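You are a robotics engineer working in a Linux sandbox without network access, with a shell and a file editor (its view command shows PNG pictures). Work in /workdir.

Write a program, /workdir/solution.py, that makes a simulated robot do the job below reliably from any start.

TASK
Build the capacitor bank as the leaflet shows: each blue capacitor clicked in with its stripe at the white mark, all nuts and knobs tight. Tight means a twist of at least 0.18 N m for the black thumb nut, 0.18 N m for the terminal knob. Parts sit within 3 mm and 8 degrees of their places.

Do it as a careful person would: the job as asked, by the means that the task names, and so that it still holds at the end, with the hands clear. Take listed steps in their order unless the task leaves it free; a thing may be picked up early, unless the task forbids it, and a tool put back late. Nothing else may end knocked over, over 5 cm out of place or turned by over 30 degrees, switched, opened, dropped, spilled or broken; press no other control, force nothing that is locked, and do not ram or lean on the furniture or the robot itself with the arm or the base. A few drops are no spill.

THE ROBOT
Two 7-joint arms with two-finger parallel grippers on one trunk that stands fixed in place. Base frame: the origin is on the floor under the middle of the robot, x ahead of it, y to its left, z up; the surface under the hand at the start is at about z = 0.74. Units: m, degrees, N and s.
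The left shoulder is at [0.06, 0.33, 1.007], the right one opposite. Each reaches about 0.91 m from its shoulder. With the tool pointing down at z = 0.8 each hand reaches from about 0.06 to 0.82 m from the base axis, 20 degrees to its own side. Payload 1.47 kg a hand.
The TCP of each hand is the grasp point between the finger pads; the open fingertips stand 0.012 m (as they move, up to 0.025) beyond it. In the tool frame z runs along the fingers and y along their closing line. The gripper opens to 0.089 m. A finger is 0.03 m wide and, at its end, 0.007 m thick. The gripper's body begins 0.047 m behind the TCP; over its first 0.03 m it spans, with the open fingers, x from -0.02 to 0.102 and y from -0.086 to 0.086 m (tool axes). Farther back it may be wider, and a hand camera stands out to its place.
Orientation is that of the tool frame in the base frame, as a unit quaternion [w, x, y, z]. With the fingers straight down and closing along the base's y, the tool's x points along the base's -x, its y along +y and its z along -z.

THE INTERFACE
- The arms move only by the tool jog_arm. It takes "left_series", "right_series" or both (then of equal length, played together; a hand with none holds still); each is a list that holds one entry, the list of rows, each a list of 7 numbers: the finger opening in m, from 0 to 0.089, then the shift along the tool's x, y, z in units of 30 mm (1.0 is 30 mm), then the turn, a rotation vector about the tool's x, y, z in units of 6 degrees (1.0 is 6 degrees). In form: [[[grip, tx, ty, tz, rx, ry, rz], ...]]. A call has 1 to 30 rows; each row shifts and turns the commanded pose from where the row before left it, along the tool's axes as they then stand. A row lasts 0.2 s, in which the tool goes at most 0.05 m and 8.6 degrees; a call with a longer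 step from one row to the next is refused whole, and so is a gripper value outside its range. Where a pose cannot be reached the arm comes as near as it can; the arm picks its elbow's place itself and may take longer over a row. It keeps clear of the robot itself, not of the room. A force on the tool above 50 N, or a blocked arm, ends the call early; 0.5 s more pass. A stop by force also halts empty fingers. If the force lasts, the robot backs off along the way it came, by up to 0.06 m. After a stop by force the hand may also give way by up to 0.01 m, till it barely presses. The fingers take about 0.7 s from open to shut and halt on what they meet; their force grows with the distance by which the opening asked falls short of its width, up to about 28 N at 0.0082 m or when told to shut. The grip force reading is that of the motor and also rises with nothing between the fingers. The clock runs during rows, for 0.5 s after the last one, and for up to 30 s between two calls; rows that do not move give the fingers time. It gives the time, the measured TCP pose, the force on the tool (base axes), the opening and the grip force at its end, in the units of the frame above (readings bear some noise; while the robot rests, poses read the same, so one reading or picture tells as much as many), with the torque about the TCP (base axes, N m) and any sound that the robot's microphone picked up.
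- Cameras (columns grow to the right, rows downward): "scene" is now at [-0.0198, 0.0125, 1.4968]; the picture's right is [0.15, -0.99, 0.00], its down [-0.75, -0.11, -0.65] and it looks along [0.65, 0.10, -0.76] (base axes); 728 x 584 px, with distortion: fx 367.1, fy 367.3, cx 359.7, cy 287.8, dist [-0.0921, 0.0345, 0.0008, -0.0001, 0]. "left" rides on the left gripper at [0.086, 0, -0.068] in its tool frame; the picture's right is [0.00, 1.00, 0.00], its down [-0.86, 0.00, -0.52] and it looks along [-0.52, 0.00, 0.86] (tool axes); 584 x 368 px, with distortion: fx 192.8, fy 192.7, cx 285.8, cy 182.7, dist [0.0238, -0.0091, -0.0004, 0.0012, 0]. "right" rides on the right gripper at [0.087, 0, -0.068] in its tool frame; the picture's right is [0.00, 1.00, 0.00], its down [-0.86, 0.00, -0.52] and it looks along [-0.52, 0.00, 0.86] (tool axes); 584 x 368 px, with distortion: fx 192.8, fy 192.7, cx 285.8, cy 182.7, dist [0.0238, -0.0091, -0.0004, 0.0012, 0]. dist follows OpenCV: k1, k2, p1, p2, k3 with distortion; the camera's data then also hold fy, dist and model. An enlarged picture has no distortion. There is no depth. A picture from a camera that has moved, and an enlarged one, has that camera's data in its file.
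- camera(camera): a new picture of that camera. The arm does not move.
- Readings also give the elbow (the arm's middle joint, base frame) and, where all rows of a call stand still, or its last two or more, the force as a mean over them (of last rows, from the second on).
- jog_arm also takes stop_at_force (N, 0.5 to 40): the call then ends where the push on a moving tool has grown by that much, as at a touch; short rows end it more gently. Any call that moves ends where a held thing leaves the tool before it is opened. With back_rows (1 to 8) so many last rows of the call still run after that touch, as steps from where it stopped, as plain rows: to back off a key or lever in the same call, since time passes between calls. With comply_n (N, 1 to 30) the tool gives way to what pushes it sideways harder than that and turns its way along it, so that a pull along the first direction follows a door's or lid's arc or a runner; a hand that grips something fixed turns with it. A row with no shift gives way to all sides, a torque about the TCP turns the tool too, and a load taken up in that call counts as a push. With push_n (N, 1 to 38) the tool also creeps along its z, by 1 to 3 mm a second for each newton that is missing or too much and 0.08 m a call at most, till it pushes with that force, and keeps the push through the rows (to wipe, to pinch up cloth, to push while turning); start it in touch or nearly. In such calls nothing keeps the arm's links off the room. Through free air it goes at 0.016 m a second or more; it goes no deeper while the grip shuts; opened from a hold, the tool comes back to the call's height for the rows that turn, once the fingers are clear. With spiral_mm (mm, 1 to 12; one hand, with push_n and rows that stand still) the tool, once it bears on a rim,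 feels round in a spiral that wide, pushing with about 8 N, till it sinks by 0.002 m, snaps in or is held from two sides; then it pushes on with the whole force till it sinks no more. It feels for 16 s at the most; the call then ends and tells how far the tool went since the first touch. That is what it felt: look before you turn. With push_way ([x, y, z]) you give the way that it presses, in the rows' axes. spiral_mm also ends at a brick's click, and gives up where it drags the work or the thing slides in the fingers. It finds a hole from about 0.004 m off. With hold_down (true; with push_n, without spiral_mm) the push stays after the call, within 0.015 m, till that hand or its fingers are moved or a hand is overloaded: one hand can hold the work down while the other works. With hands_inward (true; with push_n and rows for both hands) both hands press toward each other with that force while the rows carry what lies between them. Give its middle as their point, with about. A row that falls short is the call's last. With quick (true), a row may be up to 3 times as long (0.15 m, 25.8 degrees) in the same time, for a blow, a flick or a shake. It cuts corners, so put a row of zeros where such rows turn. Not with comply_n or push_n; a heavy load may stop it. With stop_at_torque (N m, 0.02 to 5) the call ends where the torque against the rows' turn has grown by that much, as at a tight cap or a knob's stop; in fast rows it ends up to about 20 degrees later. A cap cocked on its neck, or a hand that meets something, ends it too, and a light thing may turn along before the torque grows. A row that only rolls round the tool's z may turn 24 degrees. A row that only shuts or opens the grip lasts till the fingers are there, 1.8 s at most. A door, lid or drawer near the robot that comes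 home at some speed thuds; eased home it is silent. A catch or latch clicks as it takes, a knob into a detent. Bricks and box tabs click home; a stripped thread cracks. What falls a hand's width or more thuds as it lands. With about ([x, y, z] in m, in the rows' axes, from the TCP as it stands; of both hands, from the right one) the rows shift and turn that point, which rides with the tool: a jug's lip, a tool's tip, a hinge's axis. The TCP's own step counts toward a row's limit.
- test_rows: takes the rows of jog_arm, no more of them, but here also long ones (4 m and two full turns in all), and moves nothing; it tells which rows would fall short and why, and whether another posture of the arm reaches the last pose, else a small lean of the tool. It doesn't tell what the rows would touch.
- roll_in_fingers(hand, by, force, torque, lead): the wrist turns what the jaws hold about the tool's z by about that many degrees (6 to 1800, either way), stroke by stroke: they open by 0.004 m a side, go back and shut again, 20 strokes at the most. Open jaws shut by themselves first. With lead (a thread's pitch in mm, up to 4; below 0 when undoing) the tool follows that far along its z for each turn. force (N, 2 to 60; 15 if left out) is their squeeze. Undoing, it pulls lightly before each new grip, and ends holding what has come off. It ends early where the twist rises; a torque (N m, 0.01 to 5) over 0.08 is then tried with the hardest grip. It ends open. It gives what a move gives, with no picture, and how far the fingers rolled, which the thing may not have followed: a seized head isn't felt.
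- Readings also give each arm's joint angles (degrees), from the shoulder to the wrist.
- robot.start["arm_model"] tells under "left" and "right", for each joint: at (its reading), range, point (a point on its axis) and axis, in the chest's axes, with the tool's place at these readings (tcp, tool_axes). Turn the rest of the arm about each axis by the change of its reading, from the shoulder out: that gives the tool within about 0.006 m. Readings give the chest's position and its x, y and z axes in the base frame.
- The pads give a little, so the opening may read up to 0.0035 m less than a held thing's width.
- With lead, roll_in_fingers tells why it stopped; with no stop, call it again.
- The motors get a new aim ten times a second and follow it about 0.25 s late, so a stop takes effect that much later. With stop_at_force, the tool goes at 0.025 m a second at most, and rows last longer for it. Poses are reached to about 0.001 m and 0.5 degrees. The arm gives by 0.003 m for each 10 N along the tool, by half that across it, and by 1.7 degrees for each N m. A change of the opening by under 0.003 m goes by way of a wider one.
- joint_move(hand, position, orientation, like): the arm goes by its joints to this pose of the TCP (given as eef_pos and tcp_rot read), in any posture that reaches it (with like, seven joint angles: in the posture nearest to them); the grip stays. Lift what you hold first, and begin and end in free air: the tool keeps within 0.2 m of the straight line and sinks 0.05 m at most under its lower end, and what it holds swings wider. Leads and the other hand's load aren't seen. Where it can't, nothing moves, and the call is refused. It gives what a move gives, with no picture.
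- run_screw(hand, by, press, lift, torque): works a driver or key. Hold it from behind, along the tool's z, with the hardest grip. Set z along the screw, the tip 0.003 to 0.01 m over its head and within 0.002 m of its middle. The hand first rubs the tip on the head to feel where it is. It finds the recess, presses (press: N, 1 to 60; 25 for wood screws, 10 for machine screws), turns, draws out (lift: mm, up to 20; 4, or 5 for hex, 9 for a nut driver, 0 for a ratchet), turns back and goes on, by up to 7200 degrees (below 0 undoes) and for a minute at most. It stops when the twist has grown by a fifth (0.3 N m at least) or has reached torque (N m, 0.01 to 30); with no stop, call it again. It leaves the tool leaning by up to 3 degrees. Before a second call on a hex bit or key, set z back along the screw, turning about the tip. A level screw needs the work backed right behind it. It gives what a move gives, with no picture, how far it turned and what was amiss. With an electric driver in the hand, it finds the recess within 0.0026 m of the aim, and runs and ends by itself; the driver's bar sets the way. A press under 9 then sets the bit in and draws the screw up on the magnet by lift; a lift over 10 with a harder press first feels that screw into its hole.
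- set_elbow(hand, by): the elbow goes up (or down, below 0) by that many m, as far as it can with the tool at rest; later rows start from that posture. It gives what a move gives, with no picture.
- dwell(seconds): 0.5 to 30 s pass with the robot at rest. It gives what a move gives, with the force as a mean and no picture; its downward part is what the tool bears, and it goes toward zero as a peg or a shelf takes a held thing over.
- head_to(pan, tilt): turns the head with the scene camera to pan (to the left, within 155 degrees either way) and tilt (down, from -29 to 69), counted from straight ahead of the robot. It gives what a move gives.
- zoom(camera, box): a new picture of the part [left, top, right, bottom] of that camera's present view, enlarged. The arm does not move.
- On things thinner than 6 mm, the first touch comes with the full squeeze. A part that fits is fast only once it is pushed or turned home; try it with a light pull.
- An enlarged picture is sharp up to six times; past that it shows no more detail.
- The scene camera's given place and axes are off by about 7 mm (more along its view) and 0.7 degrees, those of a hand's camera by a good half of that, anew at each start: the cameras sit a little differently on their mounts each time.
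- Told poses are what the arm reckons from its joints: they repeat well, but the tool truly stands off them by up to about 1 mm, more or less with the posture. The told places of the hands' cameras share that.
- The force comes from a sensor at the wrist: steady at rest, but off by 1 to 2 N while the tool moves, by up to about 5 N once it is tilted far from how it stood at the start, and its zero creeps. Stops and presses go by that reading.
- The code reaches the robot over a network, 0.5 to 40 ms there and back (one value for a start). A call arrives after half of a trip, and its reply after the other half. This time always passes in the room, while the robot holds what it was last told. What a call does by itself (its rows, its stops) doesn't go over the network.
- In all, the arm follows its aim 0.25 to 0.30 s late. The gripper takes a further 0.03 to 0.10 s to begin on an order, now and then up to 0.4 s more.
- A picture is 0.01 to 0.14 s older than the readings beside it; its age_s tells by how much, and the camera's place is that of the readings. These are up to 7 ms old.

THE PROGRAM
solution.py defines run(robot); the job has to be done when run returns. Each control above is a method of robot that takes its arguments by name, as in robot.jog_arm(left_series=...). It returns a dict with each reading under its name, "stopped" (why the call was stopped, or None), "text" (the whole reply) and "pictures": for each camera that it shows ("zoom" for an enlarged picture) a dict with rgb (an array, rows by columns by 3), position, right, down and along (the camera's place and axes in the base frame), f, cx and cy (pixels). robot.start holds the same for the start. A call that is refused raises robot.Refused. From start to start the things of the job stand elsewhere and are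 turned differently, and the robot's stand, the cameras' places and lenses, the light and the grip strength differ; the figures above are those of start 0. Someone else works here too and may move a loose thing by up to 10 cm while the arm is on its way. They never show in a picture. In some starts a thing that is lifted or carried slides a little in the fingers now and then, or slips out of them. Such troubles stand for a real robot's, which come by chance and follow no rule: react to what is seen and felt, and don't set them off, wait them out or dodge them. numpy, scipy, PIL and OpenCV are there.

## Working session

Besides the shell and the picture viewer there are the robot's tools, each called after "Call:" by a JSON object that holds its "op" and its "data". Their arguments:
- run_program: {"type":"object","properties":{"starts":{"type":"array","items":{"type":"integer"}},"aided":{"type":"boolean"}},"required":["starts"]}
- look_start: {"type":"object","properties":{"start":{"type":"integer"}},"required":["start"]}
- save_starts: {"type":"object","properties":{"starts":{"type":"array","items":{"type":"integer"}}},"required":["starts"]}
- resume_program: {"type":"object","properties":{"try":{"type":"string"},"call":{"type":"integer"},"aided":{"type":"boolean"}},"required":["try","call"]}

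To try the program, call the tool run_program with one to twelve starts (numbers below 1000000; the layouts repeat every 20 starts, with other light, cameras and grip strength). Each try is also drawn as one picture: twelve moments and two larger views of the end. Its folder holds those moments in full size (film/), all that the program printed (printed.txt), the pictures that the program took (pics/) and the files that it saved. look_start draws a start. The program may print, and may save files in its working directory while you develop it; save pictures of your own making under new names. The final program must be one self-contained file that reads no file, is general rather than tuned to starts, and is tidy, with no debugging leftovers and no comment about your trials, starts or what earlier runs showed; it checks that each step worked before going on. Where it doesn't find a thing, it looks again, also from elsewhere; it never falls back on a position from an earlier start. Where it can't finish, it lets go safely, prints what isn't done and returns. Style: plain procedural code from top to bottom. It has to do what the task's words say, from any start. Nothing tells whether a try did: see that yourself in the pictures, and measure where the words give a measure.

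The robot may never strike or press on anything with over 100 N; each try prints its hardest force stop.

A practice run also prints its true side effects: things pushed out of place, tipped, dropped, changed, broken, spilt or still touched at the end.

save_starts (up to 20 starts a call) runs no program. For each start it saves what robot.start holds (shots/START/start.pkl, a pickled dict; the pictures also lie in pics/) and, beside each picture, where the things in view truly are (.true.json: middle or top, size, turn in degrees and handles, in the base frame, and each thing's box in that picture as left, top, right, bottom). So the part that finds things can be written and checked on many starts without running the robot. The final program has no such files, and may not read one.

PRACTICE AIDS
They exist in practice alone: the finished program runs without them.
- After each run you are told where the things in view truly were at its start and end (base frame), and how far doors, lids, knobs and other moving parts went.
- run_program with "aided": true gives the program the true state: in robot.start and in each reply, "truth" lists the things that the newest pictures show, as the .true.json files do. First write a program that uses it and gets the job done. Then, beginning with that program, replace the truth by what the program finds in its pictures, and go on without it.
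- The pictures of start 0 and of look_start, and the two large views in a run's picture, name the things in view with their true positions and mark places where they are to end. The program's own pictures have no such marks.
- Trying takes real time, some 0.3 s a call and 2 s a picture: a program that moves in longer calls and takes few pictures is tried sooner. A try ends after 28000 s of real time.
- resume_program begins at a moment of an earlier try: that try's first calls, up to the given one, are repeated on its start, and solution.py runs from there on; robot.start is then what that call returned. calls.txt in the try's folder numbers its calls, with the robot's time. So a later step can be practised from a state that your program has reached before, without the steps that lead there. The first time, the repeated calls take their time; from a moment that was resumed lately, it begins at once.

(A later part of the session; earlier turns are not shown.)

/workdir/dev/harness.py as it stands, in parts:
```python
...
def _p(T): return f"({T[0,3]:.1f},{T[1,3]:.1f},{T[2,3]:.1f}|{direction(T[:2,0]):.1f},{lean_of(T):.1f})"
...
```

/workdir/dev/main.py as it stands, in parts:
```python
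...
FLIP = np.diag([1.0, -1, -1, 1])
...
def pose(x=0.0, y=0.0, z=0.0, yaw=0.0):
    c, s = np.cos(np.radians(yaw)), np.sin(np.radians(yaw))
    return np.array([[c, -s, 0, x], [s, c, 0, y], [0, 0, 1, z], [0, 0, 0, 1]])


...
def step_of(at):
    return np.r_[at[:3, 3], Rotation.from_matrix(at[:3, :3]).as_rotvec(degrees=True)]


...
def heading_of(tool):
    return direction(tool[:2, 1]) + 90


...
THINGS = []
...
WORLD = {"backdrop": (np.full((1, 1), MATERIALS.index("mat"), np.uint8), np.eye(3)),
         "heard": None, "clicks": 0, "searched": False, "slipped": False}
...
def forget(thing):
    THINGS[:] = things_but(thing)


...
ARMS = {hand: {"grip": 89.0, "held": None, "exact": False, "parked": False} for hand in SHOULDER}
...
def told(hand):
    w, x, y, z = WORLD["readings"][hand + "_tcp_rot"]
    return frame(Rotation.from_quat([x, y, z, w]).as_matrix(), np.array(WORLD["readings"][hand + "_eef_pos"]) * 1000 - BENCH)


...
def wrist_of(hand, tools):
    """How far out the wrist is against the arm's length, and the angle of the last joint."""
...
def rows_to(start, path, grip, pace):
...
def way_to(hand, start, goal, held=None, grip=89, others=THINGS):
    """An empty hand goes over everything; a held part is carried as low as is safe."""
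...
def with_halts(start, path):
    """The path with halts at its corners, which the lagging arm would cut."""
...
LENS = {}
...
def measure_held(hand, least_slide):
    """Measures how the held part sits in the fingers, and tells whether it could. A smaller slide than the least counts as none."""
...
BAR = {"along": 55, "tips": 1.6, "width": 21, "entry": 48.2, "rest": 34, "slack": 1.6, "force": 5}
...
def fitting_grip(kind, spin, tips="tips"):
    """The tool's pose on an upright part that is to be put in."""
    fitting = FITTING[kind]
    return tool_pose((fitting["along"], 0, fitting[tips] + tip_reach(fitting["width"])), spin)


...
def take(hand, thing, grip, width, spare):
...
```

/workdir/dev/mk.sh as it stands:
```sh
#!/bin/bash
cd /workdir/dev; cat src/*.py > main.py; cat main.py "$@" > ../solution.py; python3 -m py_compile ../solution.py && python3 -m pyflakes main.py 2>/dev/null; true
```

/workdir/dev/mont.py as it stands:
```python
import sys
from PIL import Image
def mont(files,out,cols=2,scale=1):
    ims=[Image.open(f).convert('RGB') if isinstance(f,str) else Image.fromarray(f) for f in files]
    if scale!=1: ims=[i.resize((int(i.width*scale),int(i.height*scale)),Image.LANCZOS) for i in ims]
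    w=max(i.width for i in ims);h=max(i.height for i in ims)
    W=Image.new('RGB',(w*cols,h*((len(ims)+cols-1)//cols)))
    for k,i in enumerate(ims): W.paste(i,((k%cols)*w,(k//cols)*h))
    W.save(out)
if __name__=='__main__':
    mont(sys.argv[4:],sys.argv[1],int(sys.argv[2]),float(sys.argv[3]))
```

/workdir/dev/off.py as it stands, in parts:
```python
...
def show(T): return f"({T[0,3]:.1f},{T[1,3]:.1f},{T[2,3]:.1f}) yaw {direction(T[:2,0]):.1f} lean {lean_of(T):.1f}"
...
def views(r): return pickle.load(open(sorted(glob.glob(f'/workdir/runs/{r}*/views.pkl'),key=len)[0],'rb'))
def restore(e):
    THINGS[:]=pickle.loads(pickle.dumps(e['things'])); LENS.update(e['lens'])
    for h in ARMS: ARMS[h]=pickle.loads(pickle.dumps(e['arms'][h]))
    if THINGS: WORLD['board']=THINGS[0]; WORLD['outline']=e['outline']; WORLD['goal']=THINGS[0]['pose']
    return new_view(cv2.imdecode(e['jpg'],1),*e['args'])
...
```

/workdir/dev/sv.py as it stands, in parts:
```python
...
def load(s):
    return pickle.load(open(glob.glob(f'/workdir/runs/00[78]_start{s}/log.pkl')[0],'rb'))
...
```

```bash
cd /workdir/dev; cat > t17.py <<'EOF'
from off import *
V=views('040_start74'); v=restore(V[105])
WORLD['readings']={'left_joint angles':[16.1,-17.8,-4.7,154.9,-2.4,43,-136.3]}
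bar=[t for t in THINGS if t['kind']=='red bar'][0]
print(show(bar['pose']), show(WORLD['board']['pose']))
for t in THINGS: print(t['kind'],show(t['pose']),'seat' in t)
grip=fitting_grip('red bar',180); pick=bar['pose']@grip; forget(bar)
held={'kind':'red bar','grasp':inv(grip),'width':21}
goal=WORLD['board']['pose']@pose(-43,-67,34,180)@grip
for j in (-136,0,150):
  WORLD['readings']['left_joint angles'][6]=j
  path=way_to('left',pick,goal,held)
  print('joint',j, wrist_of('left',pick), wrist_of('left',goal))
  for p in with_halts(pick,path): print(show(p),heading_of(p), wrist_of('left',p))
EOF
python3 t17.py | head -90
```

```text
(372.4,471.1,0.0) yaw -170.9 lean 0.0 (408.3,174.7,0.0) yaw 91.5 lean 0.0
board (408.3,174.7,0.0) yaw 91.5 lean 0.0 False
leaflet (695.3,148.7,0.0) yaw -97.3 lean 0.0 False
snubber (462.6,-40.9,0.0) yaw -61.2 lean 0.0 False
red bar (372.4,471.1,0.0) yaw -170.9 lean 0.0 False
red knob (453.6,-258.2,0.0) yaw -55.1 lean 0.0 False
blue knob (374.3,-56.2,0.0) yaw -2.6 lean 0.0 False
blue bar (266.6,-106.1,0.0) yaw -10.7 lean 0.0 False
capacitor (351.8,121.2,14.0) yaw 91.5 lean 0.0 True
capacitor (413.7,122.9,14.0) yaw 91.5 lean 0.0 True
capacitor (350.4,173.2,14.0) yaw 91.5 lean 0.0 True
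capacitor (412.3,174.8,14.0) yaw 91.5 lean 0.0 True
capacitor (349.0,225.1,14.0) yaw 91.5 lean 0.0 True
capacitor (410.9,226.8,14.0) yaw 91.5 lean 0.0 True
strap (381.4,174.0,64.0) yaw 91.5 lean 0.0 True
nut (383.8,82.0,74.0) yaw 121.5 lean 0.0 True
nut (378.9,266.0,74.0) yaw -58.5 lean 0.0 True
joint -136 (array(-415.83), np.float64(-18.03846634099242)) (array(-216.25), np.float64(122.57094829069963))
(318.1,462.4,47.6) yaw 9.1 lean 180.0 9.10804585847572 (array(-414.16), np.float64(-18.03846634099242))
(318.1,462.4,47.6) yaw 16.6 lean 180.0 16.601872433812233 (array(-414.16), np.float64(-10.544639765655901))
(318.1,462.4,47.6) yaw 24.1 lean 180.0 24.09569900914876 (array(-414.16), np.float64(-3.050813190319385))
(318.1,462.4,47.6) yaw 31.6 lean 180.0 31.589525584485266 (array(-414.16), np.float64(4.443013385017125))
(318.1,462.4,47.6) yaw 39.1 lean 180.0 39.083352159821786 (array(-414.16), np.float64(11.936839960353652))
(318.1,462.4,47.6) yaw 46.6 lean 180.0 46.577178735158306 (array(-414.16), np.float64(19.430666535690168))
(318.1,462.4,47.6) yaw 54.1 lean 180.0 54.071005310494826 (array(-414.16), np.float64(26.924493111026685))
(318.1,462.4,47.6) yaw 61.6 lean 180.0 61.56483188583131 (array(-414.16), np.float64(34.41831968636317))
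(318.1,462.4,47.6) yaw 69.1 lean 180.0 69.05865846116782 (array(-414.16), np.float64(41.912146261699675))
(318.1,462.4,47.6) yaw 76.6 lean 180.0 76.5524850365043 (array(-414.16), np.float64(49.40597283703616))
(318.1,462.4,47.6) yaw 84.0 lean 180.0 84.0463116118408 (array(-414.16), np.float64(56.89979941237267))
(318.1,462.4,47.6) yaw 91.5 lean 180.0 91.54013818717732 (array(-414.16), np.float64(64.39362598770919))
(318.1,462.4,47.6) yaw 91.5 lean 180.0 91.54013818717732 (array(-414.16), np.float64(64.39362598770919))
(318.1,462.4,47.6) yaw 91.5 lean 180.0 91.54013818717732 (array(-414.16), np.float64(64.39362598770919))
(348.7,431.6,47.6) yaw 91.5 lean 180.0 91.54013818717739 (array(-398.27), np.float64(72.16070219310708))
(379.4,400.8,47.6) yaw 91.5 lean 180.0 91.54013818717739 (array(-377.37), np.float64(79.0435233964108))
(410.0,370.0,47.6) yaw 91.5 lean 180.0 91.54013818717739 (array(-352.35), np.float64(85.02033643552028))
(440.0,370.0,47.6) yaw 91.5 lean 180.0 91.54013818717739 (array(-322.66), np.float64(85.53113222968287))
(470.0,370.0,47.6) yaw 91.5 lean 180.0 91.54013818717739 (array(-292.92), np.float64(85.96794038321359))
(500.0,370.0,47.6) yaw 91.5 lean 180.0 91.54013818717739 (array(-263.15), np.float64(86.34570927944259))
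(522.5,347.5,47.6) yaw 91.5 lean 180.0 91.54013818717739 (array(-242.19), np.float64(89.37322350399069))
(545.0,325.0,65.6) yaw 91.5 lean 180.0 91.54013818717739 (array(-218.44), np.float64(92.13079540182402))
(545.0,291.3,74.0) yaw 91.5 lean 180.0 91.54013818717739 (array(-215.92), np.float64(96.10819018060488))
(545.0,257.5,89.1) yaw 91.5 lean 180.0 91.54013818717739 (array(-209.89), np.float64(100.0420175986588))
(545.0,223.8,106.0) yaw 91.5 lean 180.0 91.54013818717739 (array(-200.79), np.float64(103.89684003093527))
(545.0,190.0,106.0) yaw 91.5 lean 180.0 91.54013818717739 (array(-192.66), np.float64(107.64144058633579))
(522.5,167.5,98.0) yaw 91.5 lean 180.0 91.54013818717739 (array(-208.49), np.float64(110.89913236287211))
(500.0,145.0,95.6) yaw 91.5 lean 180.0 91.54013818717739 (array(-221.63), np.float64(114.34467865849844))
(489.0,111.8,95.6) yaw 91.5 lean 180.0 91.54013818717739 (array(-217.72), np.float64(118.50241327241747))
(478.0,78.6,95.6) yaw 91.5 lean 180.0 91.54013818717739 (array(-211.36), np.float64(122.57094829069959))
joint 0 (array(-415.83), np.float64(-18.03846634099242)) (array(-216.25), np.float64(122.57094829069963))
(318.1,462.4,47.6) yaw 9.1 lean 180.0 9.10804585847572 (array(-414.16), np.float64(-18.03846634099242))
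(318.1,462.4,47.6) yaw 16.6 lean 180.0 16.601872433812233 (array(-414.16), np.float64(-10.544639765655901))
(318.1,462.4,47.6) yaw 24.1 lean 180.0 24.09569900914876 (array(-414.16), np.float64(-3.050813190319385))
(318.1,462.4,47.6) yaw 31.6 lean 180.0 31.589525584485266 (array(-414.16), np.float64(4.443013385017125))
(318.1,462.4,47.6) yaw 39.1 lean 180.0 39.083352159821786 (array(-414.16), np.float64(11.936839960353652))
(318.1,462.4,47.6) yaw 46.6 lean 180.0 46.577178735158306 (array(-414.16), np.float64(19.430666535690168))
(318.1,462.4,47.6) yaw 54.1 lean 180.0 54.071005310494826 (array(-414.16), np.float64(26.924493111026685))
(318.1,462.4,47.6) yaw 61.6 lean 180.0 61.56483188583131 (array(-414.16), np.float64(34.41831968636317))
(318.1,462.4,47.6) yaw 69.1 lean 180.0 69.05865846116782 (array(-414.16), np.float64(41.912146261699675))
(318.1,462.4,47.6) yaw 76.6 lean 180.0 76.5524850365043 (array(-414.16), np.float64(49.40597283703616))
(318.1,462.4,47.6) yaw 84.0 lean 180.0 84.0463116118408 (array(-414.16), np.float64(56.89979941237267))
(318.1,462.4,47.6) yaw 91.5 lean 180.0 91.54013818717732 (array(-414.16), np.float64(64.39362598770919))
(318.1,462.4,47.6) yaw 91.5 lean 180.0 91.54013818717732 (array(-414.16), np.float64(64.39362598770919))
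(318.1,462.4,47.6) yaw 91.5 lean 180.0 91.54013818717732 (array(-414.16), np.float64(64.39362598770919))
(348.7,431.6,47.6) yaw 91.5 lean 180.0 91.54013818717739 (array(-398.27), np.float64(72.16070219310708))
(379.4,400.8,47.6) yaw 91.5 lean 180.0 91.54013818717739 (array(-377.37), np.float64(79.0435233964108))
(410.0,370.0,47.6) yaw 91.5 lean 180.0 91.54013818717739 (array(-352.35), np.float64(85.02033643552028))
(440.0,370.0,47.6) yaw 91.5 lean 180.0 91.54013818717739 (array(-322.66), np.float64(85.53113222968287))
(470.0,370.0,47.6) yaw 91.5 lean 180.0 91.54013818717739 (array(-292.92), np.float64(85.96794038321359))
(500.0,370.0,47.6) yaw 91.5 lean 180.0 91.54013818717739 (array(-263.15), np.float64(86.34570927944259))
(522.5,347.5,47.6) yaw 91.5 lean 180.0 91.54013818717739 (array(-242.19), np.float64(89.37322350399069))
(545.0,325.0,65.6) yaw 91.5 lean 180.0 91.54013818717739 (array(-218.44), np.float64(92.13079540182402))
(545.0,291.3,74.0) yaw 91.5 lean 180.0 91.54013818717739 (array(-215.92), np.float64(96.10819018060488))
(545.0,257.5,89.1) yaw 91.5 lean 180.0 91.54013818717739 (array(-209.89), np.float64(100.0420175986588))
(545.0,223.8,106.0) yaw 91.5 lean 180.0 91.54013818717739 (array(-200.79), np.float64(103.89684003093527))
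(545.0,190.0,106.0) yaw 91.5 lean 180.0 91.54013818717739 (array(-192.66), np.float64(107.64144058633579))
(522.5,167.5,98.0) yaw 91.5 lean 180.0 91.54013818717739 (array(-208.49), np.float64(110.89913236287211))
(500.0,145.0,95.6) yaw 91.5 lean 180.0 91.54013818717739 (array(-221.63), np.float64(114.34467865849844))
(489.0,111.8,95.6) yaw 91.5 lean 180.0 91.54013818717739 (array(-217.72), np.float64(118.50241327241747))
(478.0,78.6,95.6) yaw 91.5 lean 180.0 91.54013818717739 (array(-211.36), np.float64(122.57094829069959))
joint 150 (array(-415.83), np.float64(-18.03846634099242)) (array(-216.25), np.float64(122.57094829069963))
(318.1,462.4,47.6) yaw 9.1 lean 180.0 9.10804585847572 (array(-414.16), np.float64(-18.03846634099242))
(318.1,462.4,47.6) yaw 16.6 lean 180.0 16.601872433812233 (array(-414.16), np.float64(-10.544639765655901))
(318.1,462.4,47.6) yaw 24.1 lean 180.0 24.09569900914876 (array(-414.16), np.float64(-3.050813190319385))
(318.1,462.4,47.6) yaw 31.6 lean 180.0 31.589525584485266 (array(-414.16), np.float64(4.443013385017125))
(318.1,462.4,47.6) yaw 39.1 lean 180.0 39.083352159821786 (array(-414.16), np.float64(11.936839960353652))
(318.1,462.4,47.6) yaw 46.6 lean 180.0 46.577178735158306 (array(-414.16), np.float64(19.430666535690168))
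(318.1,462.4,47.6) yaw 54.1 lean 180.0 54.071005310494826 (array(-414.16), np.float64(26.924493111026685))
(318.1,462.4,47.6) yaw 61.6 lean 180.0 61.56483188583131 (array(-414.16), np.float64(34.41831968636317))
(318.1,462.4,47.6) yaw 69.1 lean 180.0 69.05865846116782 (array(-414.16), np.float64(41.912146261699675))
(318.1,462.4,47.6) yaw 76.6 lean 180.0 76.5524850365043 (array(-414.16), np.float64(49.40597283703616))
```

```bash
cd /workdir/dev; cat resume.py; ls /workdir/runs/040_start74*/ ; ls /workdir/runs/040_start74*/film | head -20; sed -n 405,420p /workdir/runs/040_start74*/calls.txt
```

```text
# ================= resume from a saved view =================
def get_bearings():
    V=pickle.load(open(f'/workdir/runs/{_RUN}/views.pkl','rb'))
    def restore(e):
        THINGS[:]=e['things']; LENS.update(e['lens'])
        if THINGS: WORLD['board']=THINGS[0]
        return _new_view(cv2.imdecode(e['jpg'],1),*e['args'])
    v=restore([e for e in V if e['tag']=='get_bearings'][-1]); find_bench(v); discover([v]); recheck(v)
    if all_there(): note_backdrop(v)
    restore(V[_PIC-1]); WORLD['slipped']=True; WORLD['clicks']=len(seated('capacitor'))-_POPS; WORLD['goal']=WORLD['board']['pose']
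    for h in ARMS: ARMS[h]['grip']=opening(h)
_run1=run
def run(robot):
    robot.start['pictures']=pickle.load(open('/workdir/shots/0/start.pkl','rb'))['pictures']; _run1(robot)
calls.txt
film
film.png
log.txt
pics
printed.txt
solution.py
views.pkl
00_0s.png
01_49s.png
02_91s.png
03_123s.png
04_177s.png
05_252s.png
06_348s.png
07_594s.png
08_875s.png
09_1028s.png
10_1201s.png
11_1353s.png
405 854.8 s joint_move
406 855.8 s joint_move
407 857.6 s jog_arm
408 857.7 s zoom
409 857.8 s zoom
410 863.1 s jog_arm
411 863.2 s zoom
412 863.3 s zoom
413 864.6 s jog_arm
414 865.5 s jog_arm
415 867.9 s jog_arm
416 868.8 s jog_arm
417 875.4 s jog_arm
418 876.2 s jog_arm
419 877.4 s jog_arm
420 878.7 s joint_move
```

View /workdir/runs/040_start74/film/08_875s.png

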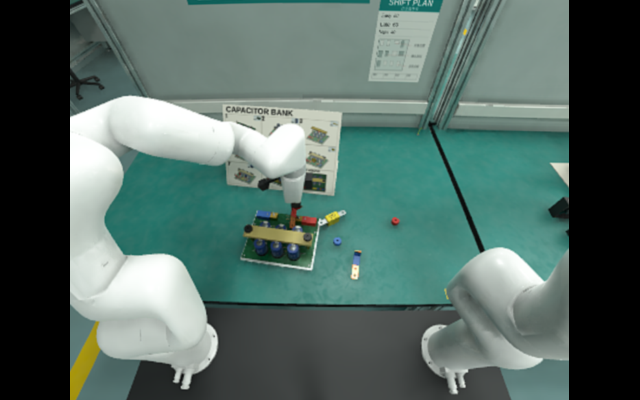

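```bash
cd /workdir/dev; cat > /tmp/x1.py <<'EOF'

def run(robot):
    global _F
    _F=open('log.txt','w')
    V=pickle.load(open('/workdir/runs/040_start74/views.pkl','rb')); e=V[105]
    THINGS[:]=e['things']; LENS.update(e['lens']); WORLD['board']=THINGS[0]; WORLD['outline']=e['outline']
    WORLD.update(robot=robot,readings=dict(robot.start),clicks=6)
    bar=[t for t in THINGS if t['kind']=='red bar'][0]; forget(bar)
    grip=fitting_grip('red bar',180); pick=told('left'); print(_p(pick), robot.start['left_joint angles'])
    held={'kind':'red bar','grasp':inv(grip),'width':21}
    ARMS['left'].update(aim=pick,grip=0,held=held)
    goal=pose(408.3,174.7,0,91.5)@pose(-43,-67,34,180)@grip
    path=with_halts(pick,way_to('left',pick,goal,held))
    rows=rows_to(pick,path,0,48); print(len(rows),len(path))
    for a,b in zip((0,14,17,20,22,24,26),(14,17,20,22,24,26,30)):
        if not rows[a:b]: break
        r=robot.jog_arm(left_series=[rows[a:b]]); WORLD['readings'].update(r)
        print(b,_p(told('left')),_p(path[min(b,len(path))-1]),r['left_force'],r['left_gripper_width'],r.get('heard'),r['stopped'],r['left_joint angles'])
        robot.camera(camera='left')
EOF
./mk.sh harness.py /tmp/x1.py
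```

```text
(no output)
```

Call:
{"op": "resume_program", "data": {"try": "040_start74", "call": 416, "aided": true}}

```text
start 74: the program ran to its end; ended at 881 s after 14 calls; force stops 0; side effects: cb red bar is still touched; picture: runs/041_start74/film.png
truly, at the start (base frame, m): link board middle [0.406, 0.172, 0.781], turned 92.0 degrees; hold-down strap middle [0.258, 0.105, 0.745], turned -88.0 degrees; sleeved bus bar middle [0.342, 0.466, 0.757], turned -171.0 degrees; sleeved bus bar middle [0.295, -0.112, 0.757], turned -10.0 degrees; snubber capacitor middle [0.462, -0.041, 0.757], turned 120.0 degrees; link capacitor middle [0.437, 0.415, 0.765], turned 120.0 degrees; link capacitor middle [0.712, 0.429, 0.765], turned 13.0 degrees; link capacitor middle [0.627, 0.548, 0.765], turned 53.0 degrees; link capacitor middle [0.315, 0.332, 0.765], turned -85.0 degrees; link capacitor middle [0.422, 0.489, 0.765], turned 161.0 degrees; link capacitor middle [0.551, 0.514, 0.765], turned 63.0 degrees; black thumb nut middle [0.539, 0.016, 0.748], turned 101.0 degrees; terminal knob middle [0.454, -0.259, 0.751], turned -120.0 degrees; black thumb nut middle [0.441, -0.176, 0.748], turned 46.0 degrees; terminal knob middle [0.375, -0.057, 0.751], turned -121.0 degrees; leaflet middle [0.693, 0.145, 0.873], turned -97.0 degrees
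truly, at the end (base frame, m): link board middle [0.407, 0.174, 0.781], turned 91.0 degrees; hold-down strap middle [0.382, 0.174, 0.809], turned -89.0 degrees; sleeved bus bar middle [0.475, 0.105, 0.823], turned -89.0 degrees; sleeved bus bar middle [0.295, -0.112, 0.757], turned -10.0 degrees; snubber capacitor middle [0.462, -0.041, 0.757], turned 120.0 degrees; link capacitor middle [0.413, 0.122, 0.779], turned 91.0 degrees; link capacitor middle [0.411, 0.226, 0.779], turned 93.0 degrees; link capacitor middle [0.349, 0.225, 0.779], turned 92.0 degrees; link capacitor middle [0.351, 0.121, 0.779], turned 93.0 degrees; link capacitor middle [0.35, 0.173, 0.779], turned 92.0 degrees; link capacitor middle [0.412, 0.174, 0.779], turned 92.0 degrees; black thumb nut middle [0.383, 0.082, 0.822], turned 96.0 degrees; terminal knob middle [0.454, -0.259, 0.751], turned -120.0 degrees; black thumb nut middle [0.379, 0.266, 0.822], turned 15.0 degrees; terminal knob middle [0.375, -0.057, 0.751], turned -121.0 degrees; leaflet middle [0.693, 0.145, 0.873], turned -97.0 degrees
(317.1,461.4,26.6|8.9,179.9) [-33.6, -7.2, 7.2, 165.8, 2.3, 21.3, -19.7]
30 30
14 (316.7,461.5,48.2|91.1,179.8) (317.1,461.4,47.6|91.5,180.0) [-0.5, 0.1, -0.7] 0.0213 None None [-43.6, -13.1, 18.7, 165.3, 9.1, 27.5, 57.7]
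17 (408.8,370.2,47.3|91.1,179.9) (410.0,370.0,47.6|91.5,180.0) [-0.3, -0.1, -0.9] 0.0213 None None [-37.7, -1.3, 31.3, 153.3, 1.5, 27.9, 83.5]
20 (499.3,369.5,47.8|91.1,179.8) (500.0,370.0,47.6|91.5,180.0) [-0.5, 0.1, -0.9] 0.0213 None None [-37.0, 14.9, 31.2, 134.4, -13.9, 33.6, 96.2]
22 (543.2,324.6,65.7|91.3,179.8) (545.0,325.0,65.6|91.5,180.0) [-0.1, 0.0, -0.7] 0.0213 None None [-30.0, 19.4, 31.1, 124.6, -15.6, 39.8, 103.1]
24 (543.7,257.5,89.3|91.3,179.8) (545.0,257.5,89.1|91.5,180.0) [-0.1, 0.3, -0.8] 0.0213 None None [-23.7, 17.6, 33.3, 122.5, -13.9, 43.6, 109.8]
26 (542.9,189.2,106.6|91.1,179.8) (545.0,190.0,106.0|91.5,180.0) [-0.3, 0.0, -0.9] 0.0213 None None [-19.0, 18.9, 37.2, 118.5, -15.4, 47.4, 118.5]
30 (476.2,78.8,96.0|91.3,180.0) (477.8,78.5,95.6|91.5,180.0) [-0.6, 0.4, -1.1] 0.0213 None None [-7.4, 17.4, 39.8, 122.9, -15.8, 44.7, 133.9]
```

```bash
cd /workdir/dev; sed -i 's/for a,b in zip((0,14,17,20,22,24,26),(14,17,20,22,24,26,30)):/for a,b in zip((0,25,27),(25,27,30)):/' /tmp/x1.py; ./mk.sh harness.py /tmp/x1.py
```

```text
(no output)
```

Call:
{"op": "resume_program", "data": {"try": "040_start74", "call": 416}}

```text
start 74: the program ran to its end; ended at 877 s after 6 calls; force stops 0; side effects: cb red bar is still touched; picture: runs/042_start74/film.png
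truly, at the start (base frame, m): link board middle [0.406, 0.172, 0.781], turned 92.0 degrees; hold-down strap middle [0.258, 0.105, 0.745], turned -88.0 degrees; sleeved bus bar middle [0.342, 0.466, 0.757], turned -171.0 degrees; sleeved bus bar middle [0.295, -0.112, 0.757], turned -10.0 degrees; snubber capacitor middle [0.462, -0.041, 0.757], turned 120.0 degrees; link capacitor middle [0.437, 0.415, 0.765], turned 120.0 degrees; link capacitor middle [0.712, 0.429, 0.765], turned 13.0 degrees; link capacitor middle [0.627, 0.548, 0.765], turned 53.0 degrees; link capacitor middle [0.315, 0.332, 0.765], turned -85.0 degrees; link capacitor middle [0.422, 0.489, 0.765], turned 161.0 degrees; link capacitor middle [0.551, 0.514, 0.765], turned 63.0 degrees; black thumb nut middle [0.539, 0.016, 0.748], turned 101.0 degrees; terminal knob middle [0.454, -0.259, 0.751], turned -120.0 degrees; black thumb nut middle [0.441, -0.176, 0.748], turned 46.0 degrees; terminal knob middle [0.375, -0.057, 0.751], turned -121.0 degrees; leaflet middle [0.693, 0.145, 0.873], turned -97.0 degrees
truly, at the end (base frame, m): link board middle [0.387, 0.118, 0.781], turned 82.0 degrees; hold-down strap middle [0.361, 0.122, 0.809], turned -98.0 degrees; sleeved bus bar middle [0.439, 0.077, 0.806], turned 1.0 degrees; sleeved bus bar middle [0.295, -0.112, 0.757], turned -10.0 degrees; snubber capacitor middle [0.462, -0.043, 0.757], turned 123.0 degrees; link capacitor middle [0.383, 0.065, 0.78], turned 79.0 degrees; link capacitor middle [0.399, 0.169, 0.779], turned 84.0 degrees; link capacitor middle [0.338, 0.177, 0.779], turned 82.0 degrees; link capacitor middle [0.323, 0.075, 0.779], turned 83.0 degrees; link capacitor middle [0.33, 0.126, 0.779], turned 83.0 degrees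; link capacitor middle [0.39, 0.117, 0.78], turned 81.0 degrees; black thumb nut middle [0.348, 0.031, 0.822], turned 86.0 degrees; terminal knob middle [0.454, -0.259, 0.751], turned -120.0 degrees; black thumb nut middle [0.374, 0.213, 0.822], turned 6.0 degrees; terminal knob middle [0.375, -0.057, 0.751], turned -121.0 degrees; leaflet middle [0.693, 0.145, 0.873], turned -97.0 degrees
(317.1,461.4,26.6|8.9,179.9) [-33.6, -7.2, 7.2, 165.8, 2.3, 21.3, -19.7]
30 30
25 (543.6,223.3,106.1|91.1,179.8) (545.0,223.7,106.0|91.5,180.0) [-0.2, 0.0, -0.8] 0.0038 None None [-20.7, 16.8, 34.6, 120.4, -13.1, 46.4, 113.0]
27 (521.4,167.2,98.6|91.1,180.0) (522.5,167.5,98.0|91.5,180.0) [0.0, 0.0, -0.7] 0.0038 None None [-17.2, 17.3, 38.0, 122.2, -15.1, 45.0, 121.4]
30 (476.6,79.3,97.1|91.1,179.9) (477.8,78.5,95.6|91.5,180.0) [1.3, 1.4, -0.3] 0.0038 pop, pop None [-7.3, 17.4, 39.8, 122.9, -15.9, 44.8, 133.6]
```

```bash
cd /workdir/dev; grep -h "measure_held" /workdir/runs/0[23]*/log.txt /workdir/runs/040*/log.txt | wc -l; python3 - <<'EOF'
import glob,re
n=0
for f in sorted(glob.glob('/workdir/runs/0[0-4]*/log.txt')):
    L=open(f).read().splitlines(); kind=None
    for i,l in enumerate(L):
        m=re.search(r' take \w+ ([a-z ]+)\(',l)
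        if m: kind=m.group(1); first=True; tk=l
        if kind and 'bar' in kind and ('55,0,26.6' in tk or '55.0,0.0,26.6' in tk):
            if 'measure_held' in l and first:
                first=False; n+=1
                v=eval(re.search(r'True (\[.*?\])',l).group(1)) if 'True' in l else None
                if v is None or abs(v[2]-26.6)>1.5: print(f.split('/')[3],kind,v)
            if 'slipped' in l and first:
                first=False; n+=1
                if not 'INJECTED' in L[i-1]+L[i-2]+L[i-3]: print(f.split('/')[3],kind,'SLIP',L[i-1][:170])
print(n)
EOF
```

```text
739
024_start4 blue bar [55.0, -1.2, 28.5, 1.1, -0.0, -179.9]
034_start42 blue bar None
040_start63 red bar [57.1, -0.2, 30.8, 1.4, 0.0, 179.7]
040_start74 red bar SLIP   875.4 #106    jog_arm {} at (477.9,79.9,94.7|91.1,179.6) F=[1.3, 3.5, -0.4] w=5.3  {'heard': 'pop, pop'}
112
```

```bash
cd /workdir/dev; cat > /tmp/x1.py <<'EOF'

def run(robot):
    global _F
    _F=open('log.txt','w')
    V=pickle.load(open('/workdir/runs/040_start74/views.pkl','rb')); e=V[105]
    THINGS[:]=e['things']; LENS.update(e['lens']); WORLD['board']=THINGS[0]; WORLD['outline']=e['outline']
    WORLD.update(robot=robot,readings=dict(robot.start),clicks=6)
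    bar=[t for t in THINGS if t['kind']=='red bar'][0]; forget(bar)
    grip=fitting_grip('red bar',180); pick=told('left')
    held={'kind':'red bar','grasp':inv(grip),'width':21}
    ARMS['left'].update(aim=pick,grip=0,held=held)
    goal=pose(408.3,174.7,0,91.5)@pose(-43,-67,34,180)@grip
    path=with_halts(pick,way_to('left',pick,goal,held))
    rows=rows_to(pick,path,0,48)
    for a,b in zip((0,19),(19,20)):
        r=robot.jog_arm(left_series=[rows[a:b]]); WORLD['readings'].update(r)
        r2=robot.camera(camera='left')
        print(b,_p(told('left')),r['left_force'],r['left_gripper_width'],r.get('heard'),r['stopped'],[(t['centre'],t['yaw'],t['tilt']) for t in r2['truth'] if 'bus' in t['name']])
EOF
./mk.sh harness.py /tmp/x1.py
```

```text
(no output)
```

Call:
{"op": "resume_program", "data": {"try": "040_start74", "call": 416, "aided": true}}

```text
start 74: the program ran to its end; ended at 874 s after 4 calls; force stops 0; side effects: cb red bar is still touched; picture: runs/043_start74/film.png
truly, at the start (base frame, m): link board middle [0.406, 0.172, 0.781], turned 92.0 degrees; hold-down strap middle [0.258, 0.105, 0.745], turned -88.0 degrees; sleeved bus bar middle [0.342, 0.466, 0.757], turned -171.0 degrees; sleeved bus bar middle [0.295, -0.112, 0.757], turned -10.0 degrees; snubber capacitor middle [0.462, -0.041, 0.757], turned 120.0 degrees; link capacitor middle [0.437, 0.415, 0.765], turned 120.0 degrees; link capacitor middle [0.712, 0.429, 0.765], turned 13.0 degrees; link capacitor middle [0.627, 0.548, 0.765], turned 53.0 degrees; link capacitor middle [0.315, 0.332, 0.765], turned -85.0 degrees; link capacitor middle [0.422, 0.489, 0.765], turned 161.0 degrees; link capacitor middle [0.551, 0.514, 0.765], turned 63.0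 degrees; black thumb nut middle [0.539, 0.016, 0.748], turned 101.0 degrees; terminal knob middle [0.454, -0.259, 0.751], turned -120.0 degrees; black thumb nut middle [0.441, -0.176, 0.748], turned 46.0 degrees; terminal knob middle [0.375, -0.057, 0.751], turned -121.0 degrees; leaflet middle [0.693, 0.145, 0.873], turned -97.0 degrees
truly, at the end (base frame, m): link board middle [0.407, 0.174, 0.781], turned 91.0 degrees; hold-down strap middle [0.382, 0.174, 0.809], turned -89.0 degrees; sleeved bus bar middle [0.499, 0.395, 0.776], turned -89.0 degrees; sleeved bus bar middle [0.295, -0.112, 0.757], turned -10.0 degrees; snubber capacitor middle [0.462, -0.041, 0.757], turned 120.0 degrees; link capacitor middle [0.413, 0.122, 0.779], turned 91.0 degrees; link capacitor middle [0.411, 0.226, 0.779], turned 93.0 degrees; link capacitor middle [0.349, 0.225, 0.779], turned 92.0 degrees; link capacitor middle [0.351, 0.121, 0.779], turned 93.0 degrees; link capacitor middle [0.35, 0.173, 0.779], turned 92.0 degrees; link capacitor middle [0.412, 0.174, 0.779], turned 92.0 degrees; black thumb nut middle [0.383, 0.082, 0.822], turned 96.0 degrees; terminal knob middle [0.454, -0.259, 0.751], turned -120.0 degrees; black thumb nut middle [0.379, 0.266, 0.822], turned 15.0 degrees; terminal knob middle [0.375, -0.057, 0.751], turned -121.0 degrees; leaflet middle [0.693, 0.145, 0.873], turned -97.0 degrees
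19 (469.2,369.1,47.5|91.1,179.8) [-0.8, 0.3, -0.5] 0.0206 None None [([0.469, 0.395, 0.776], -89.0, 3), ([0.295, -0.112, 0.757], -10.0, 0)]
20 (499.1,369.7,47.9|91.1,179.8) [-0.3, -0.1, -0.6] 0.0206 None None [([0.499, 0.395, 0.776], -89.0, 3), ([0.295, -0.112, 0.757], -10.0, 0)]
```

```bash
cd /workdir/dev; cat > /tmp/x1.py <<'EOF'

def run(robot):
    global _F
    _F=open('log.txt','w')
    V=pickle.load(open('/workdir/runs/040_start74/views.pkl','rb')); e=V[105]
    THINGS[:]=e['things']; LENS.update(e['lens']); WORLD['board']=THINGS[0]; WORLD['outline']=e['outline']
    WORLD.update(robot=robot,readings=dict(robot.start),clicks=6,slipped=False,heard=None)
    for h in ARMS: ARMS[h].update(e['arms'][h])
    BAR['along']=_ALONG
    bar=[t for t in THINGS if t['kind']=='red bar'][0]; bar['pose']=pose(371.1,470.1,0,-171.1)
    grip=fitting_grip('red bar',180); take('left',bar,grip,21,14); pick=ARMS['left']['aim']
    goal=pose(408.3,174.7,0,91.5)@pose(-43,-67,34,180)@grip
    path=with_halts(pick,way_to('left',pick,goal,ARMS['left']['held']))
    rows=rows_to(pick,path,0,48)
    for a,b in zip((0,25),(25,30)):
        r=robot.jog_arm(left_series=[rows[a:b]]); WORLD['readings'].update(r)
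        r2=robot.camera(camera='left')
        print(b,_p(told('left')),r['left_force'],r['left_gripper_width'],r.get('heard'),r['stopped'],[(t['centre'],t['yaw'],t['tilt']) for t in r2['truth'] if 'bus' in t['name']])
    print(measure_held('left',2),step_of(inv(ARMS['left']['held']['grasp'])@FLIP).round(1))
_ALONG=63
EOF
./mk.sh harness.py /tmp/x1.py
```

```text
(no output)
```

Call:
{"op": "resume_program", "data": {"try": "040_start74", "call": 412, "aided": true}}

```text
start 74: the program ran to its end; ended at 876 s after 9 calls; force stops 0; side effects: none; picture: runs/044_start74/film.png
truly, at the start (base frame, m): link board middle [0.406, 0.172, 0.781], turned 92.0 degrees; hold-down strap middle [0.258, 0.105, 0.745], turned -88.0 degrees; sleeved bus bar middle [0.342, 0.466, 0.757], turned -171.0 degrees; sleeved bus bar middle [0.295, -0.112, 0.757], turned -10.0 degrees; snubber capacitor middle [0.462, -0.041, 0.757], turned 120.0 degrees; link capacitor middle [0.437, 0.415, 0.765], turned 120.0 degrees; link capacitor middle [0.712, 0.429, 0.765], turned 13.0 degrees; link capacitor middle [0.627, 0.548, 0.765], turned 53.0 degrees; link capacitor middle [0.315, 0.332, 0.765], turned -85.0 degrees; link capacitor middle [0.422, 0.489, 0.765], turned 161.0 degrees; link capacitor middle [0.551, 0.514, 0.765], turned 63.0 degrees; black thumb nut middle [0.539, 0.016, 0.748], turned 101.0 degrees; terminal knob middle [0.454, -0.259, 0.751], turned -120.0 degrees; black thumb nut middle [0.441, -0.176, 0.748], turned 46.0 degrees; terminal knob middle [0.375, -0.057, 0.751], turned -121.0 degrees; leaflet middle [0.693, 0.145, 0.873], turned -97.0 degrees
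truly, at the end (base frame, m): link board middle [0.407, 0.174, 0.781], turned 91.0 degrees; hold-down strap middle [0.382, 0.174, 0.809], turned -89.0 degrees; sleeved bus bar middle [0.421, 0.382, 0.757], turned -64.0 degrees; sleeved bus bar middle [0.295, -0.112, 0.757], turned -10.0 degrees; snubber capacitor middle [0.462, -0.041, 0.757], turned 120.0 degrees; link capacitor middle [0.413, 0.122, 0.779], turned 91.0 degrees; link capacitor middle [0.411, 0.226, 0.779], turned 93.0 degrees; link capacitor middle [0.349, 0.225, 0.779], turned 92.0 degrees; link capacitor middle [0.351, 0.121, 0.779], turned 93.0 degrees; link capacitor middle [0.35, 0.173, 0.779], turned 92.0 degrees; link capacitor middle [0.412, 0.174, 0.779], turned 92.0 degrees; black thumb nut middle [0.383, 0.082, 0.822], turned 96.0 degrees; terminal knob middle [0.454, -0.259, 0.751], turned -120.0 degrees; black thumb nut middle [0.379, 0.266, 0.822], turned 15.0 degrees; terminal knob middle [0.375, -0.057, 0.751], turned -121.0 degrees; leaflet middle [0.693, 0.145, 0.873], turned -97.0 degrees
25 (535.5,332.8,58.7|90.8,179.8) [-1.0, -1.9, 1.2] 0.0 None stopped in row 24 (left hand): the held thing left the tool; the commanded pose is now the measured one [([0.421, 0.382, 0.757], -64.0, 0), ([0.295, -0.112, 0.757], -10.0, 0)]
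30 (477.0,188.0,64.1|91.5,179.9) [-0.1, 0.0, -0.1] 0.0 None None [([0.421, 0.382, 0.757], -64.0, 0), ([0.295, -0.112, 0.757], -10.0, 0)]
False [ 6.27e+01  1.00e-01  2.69e+01 -2.00e-01 -1.00e-01 -1.80e+02]
```

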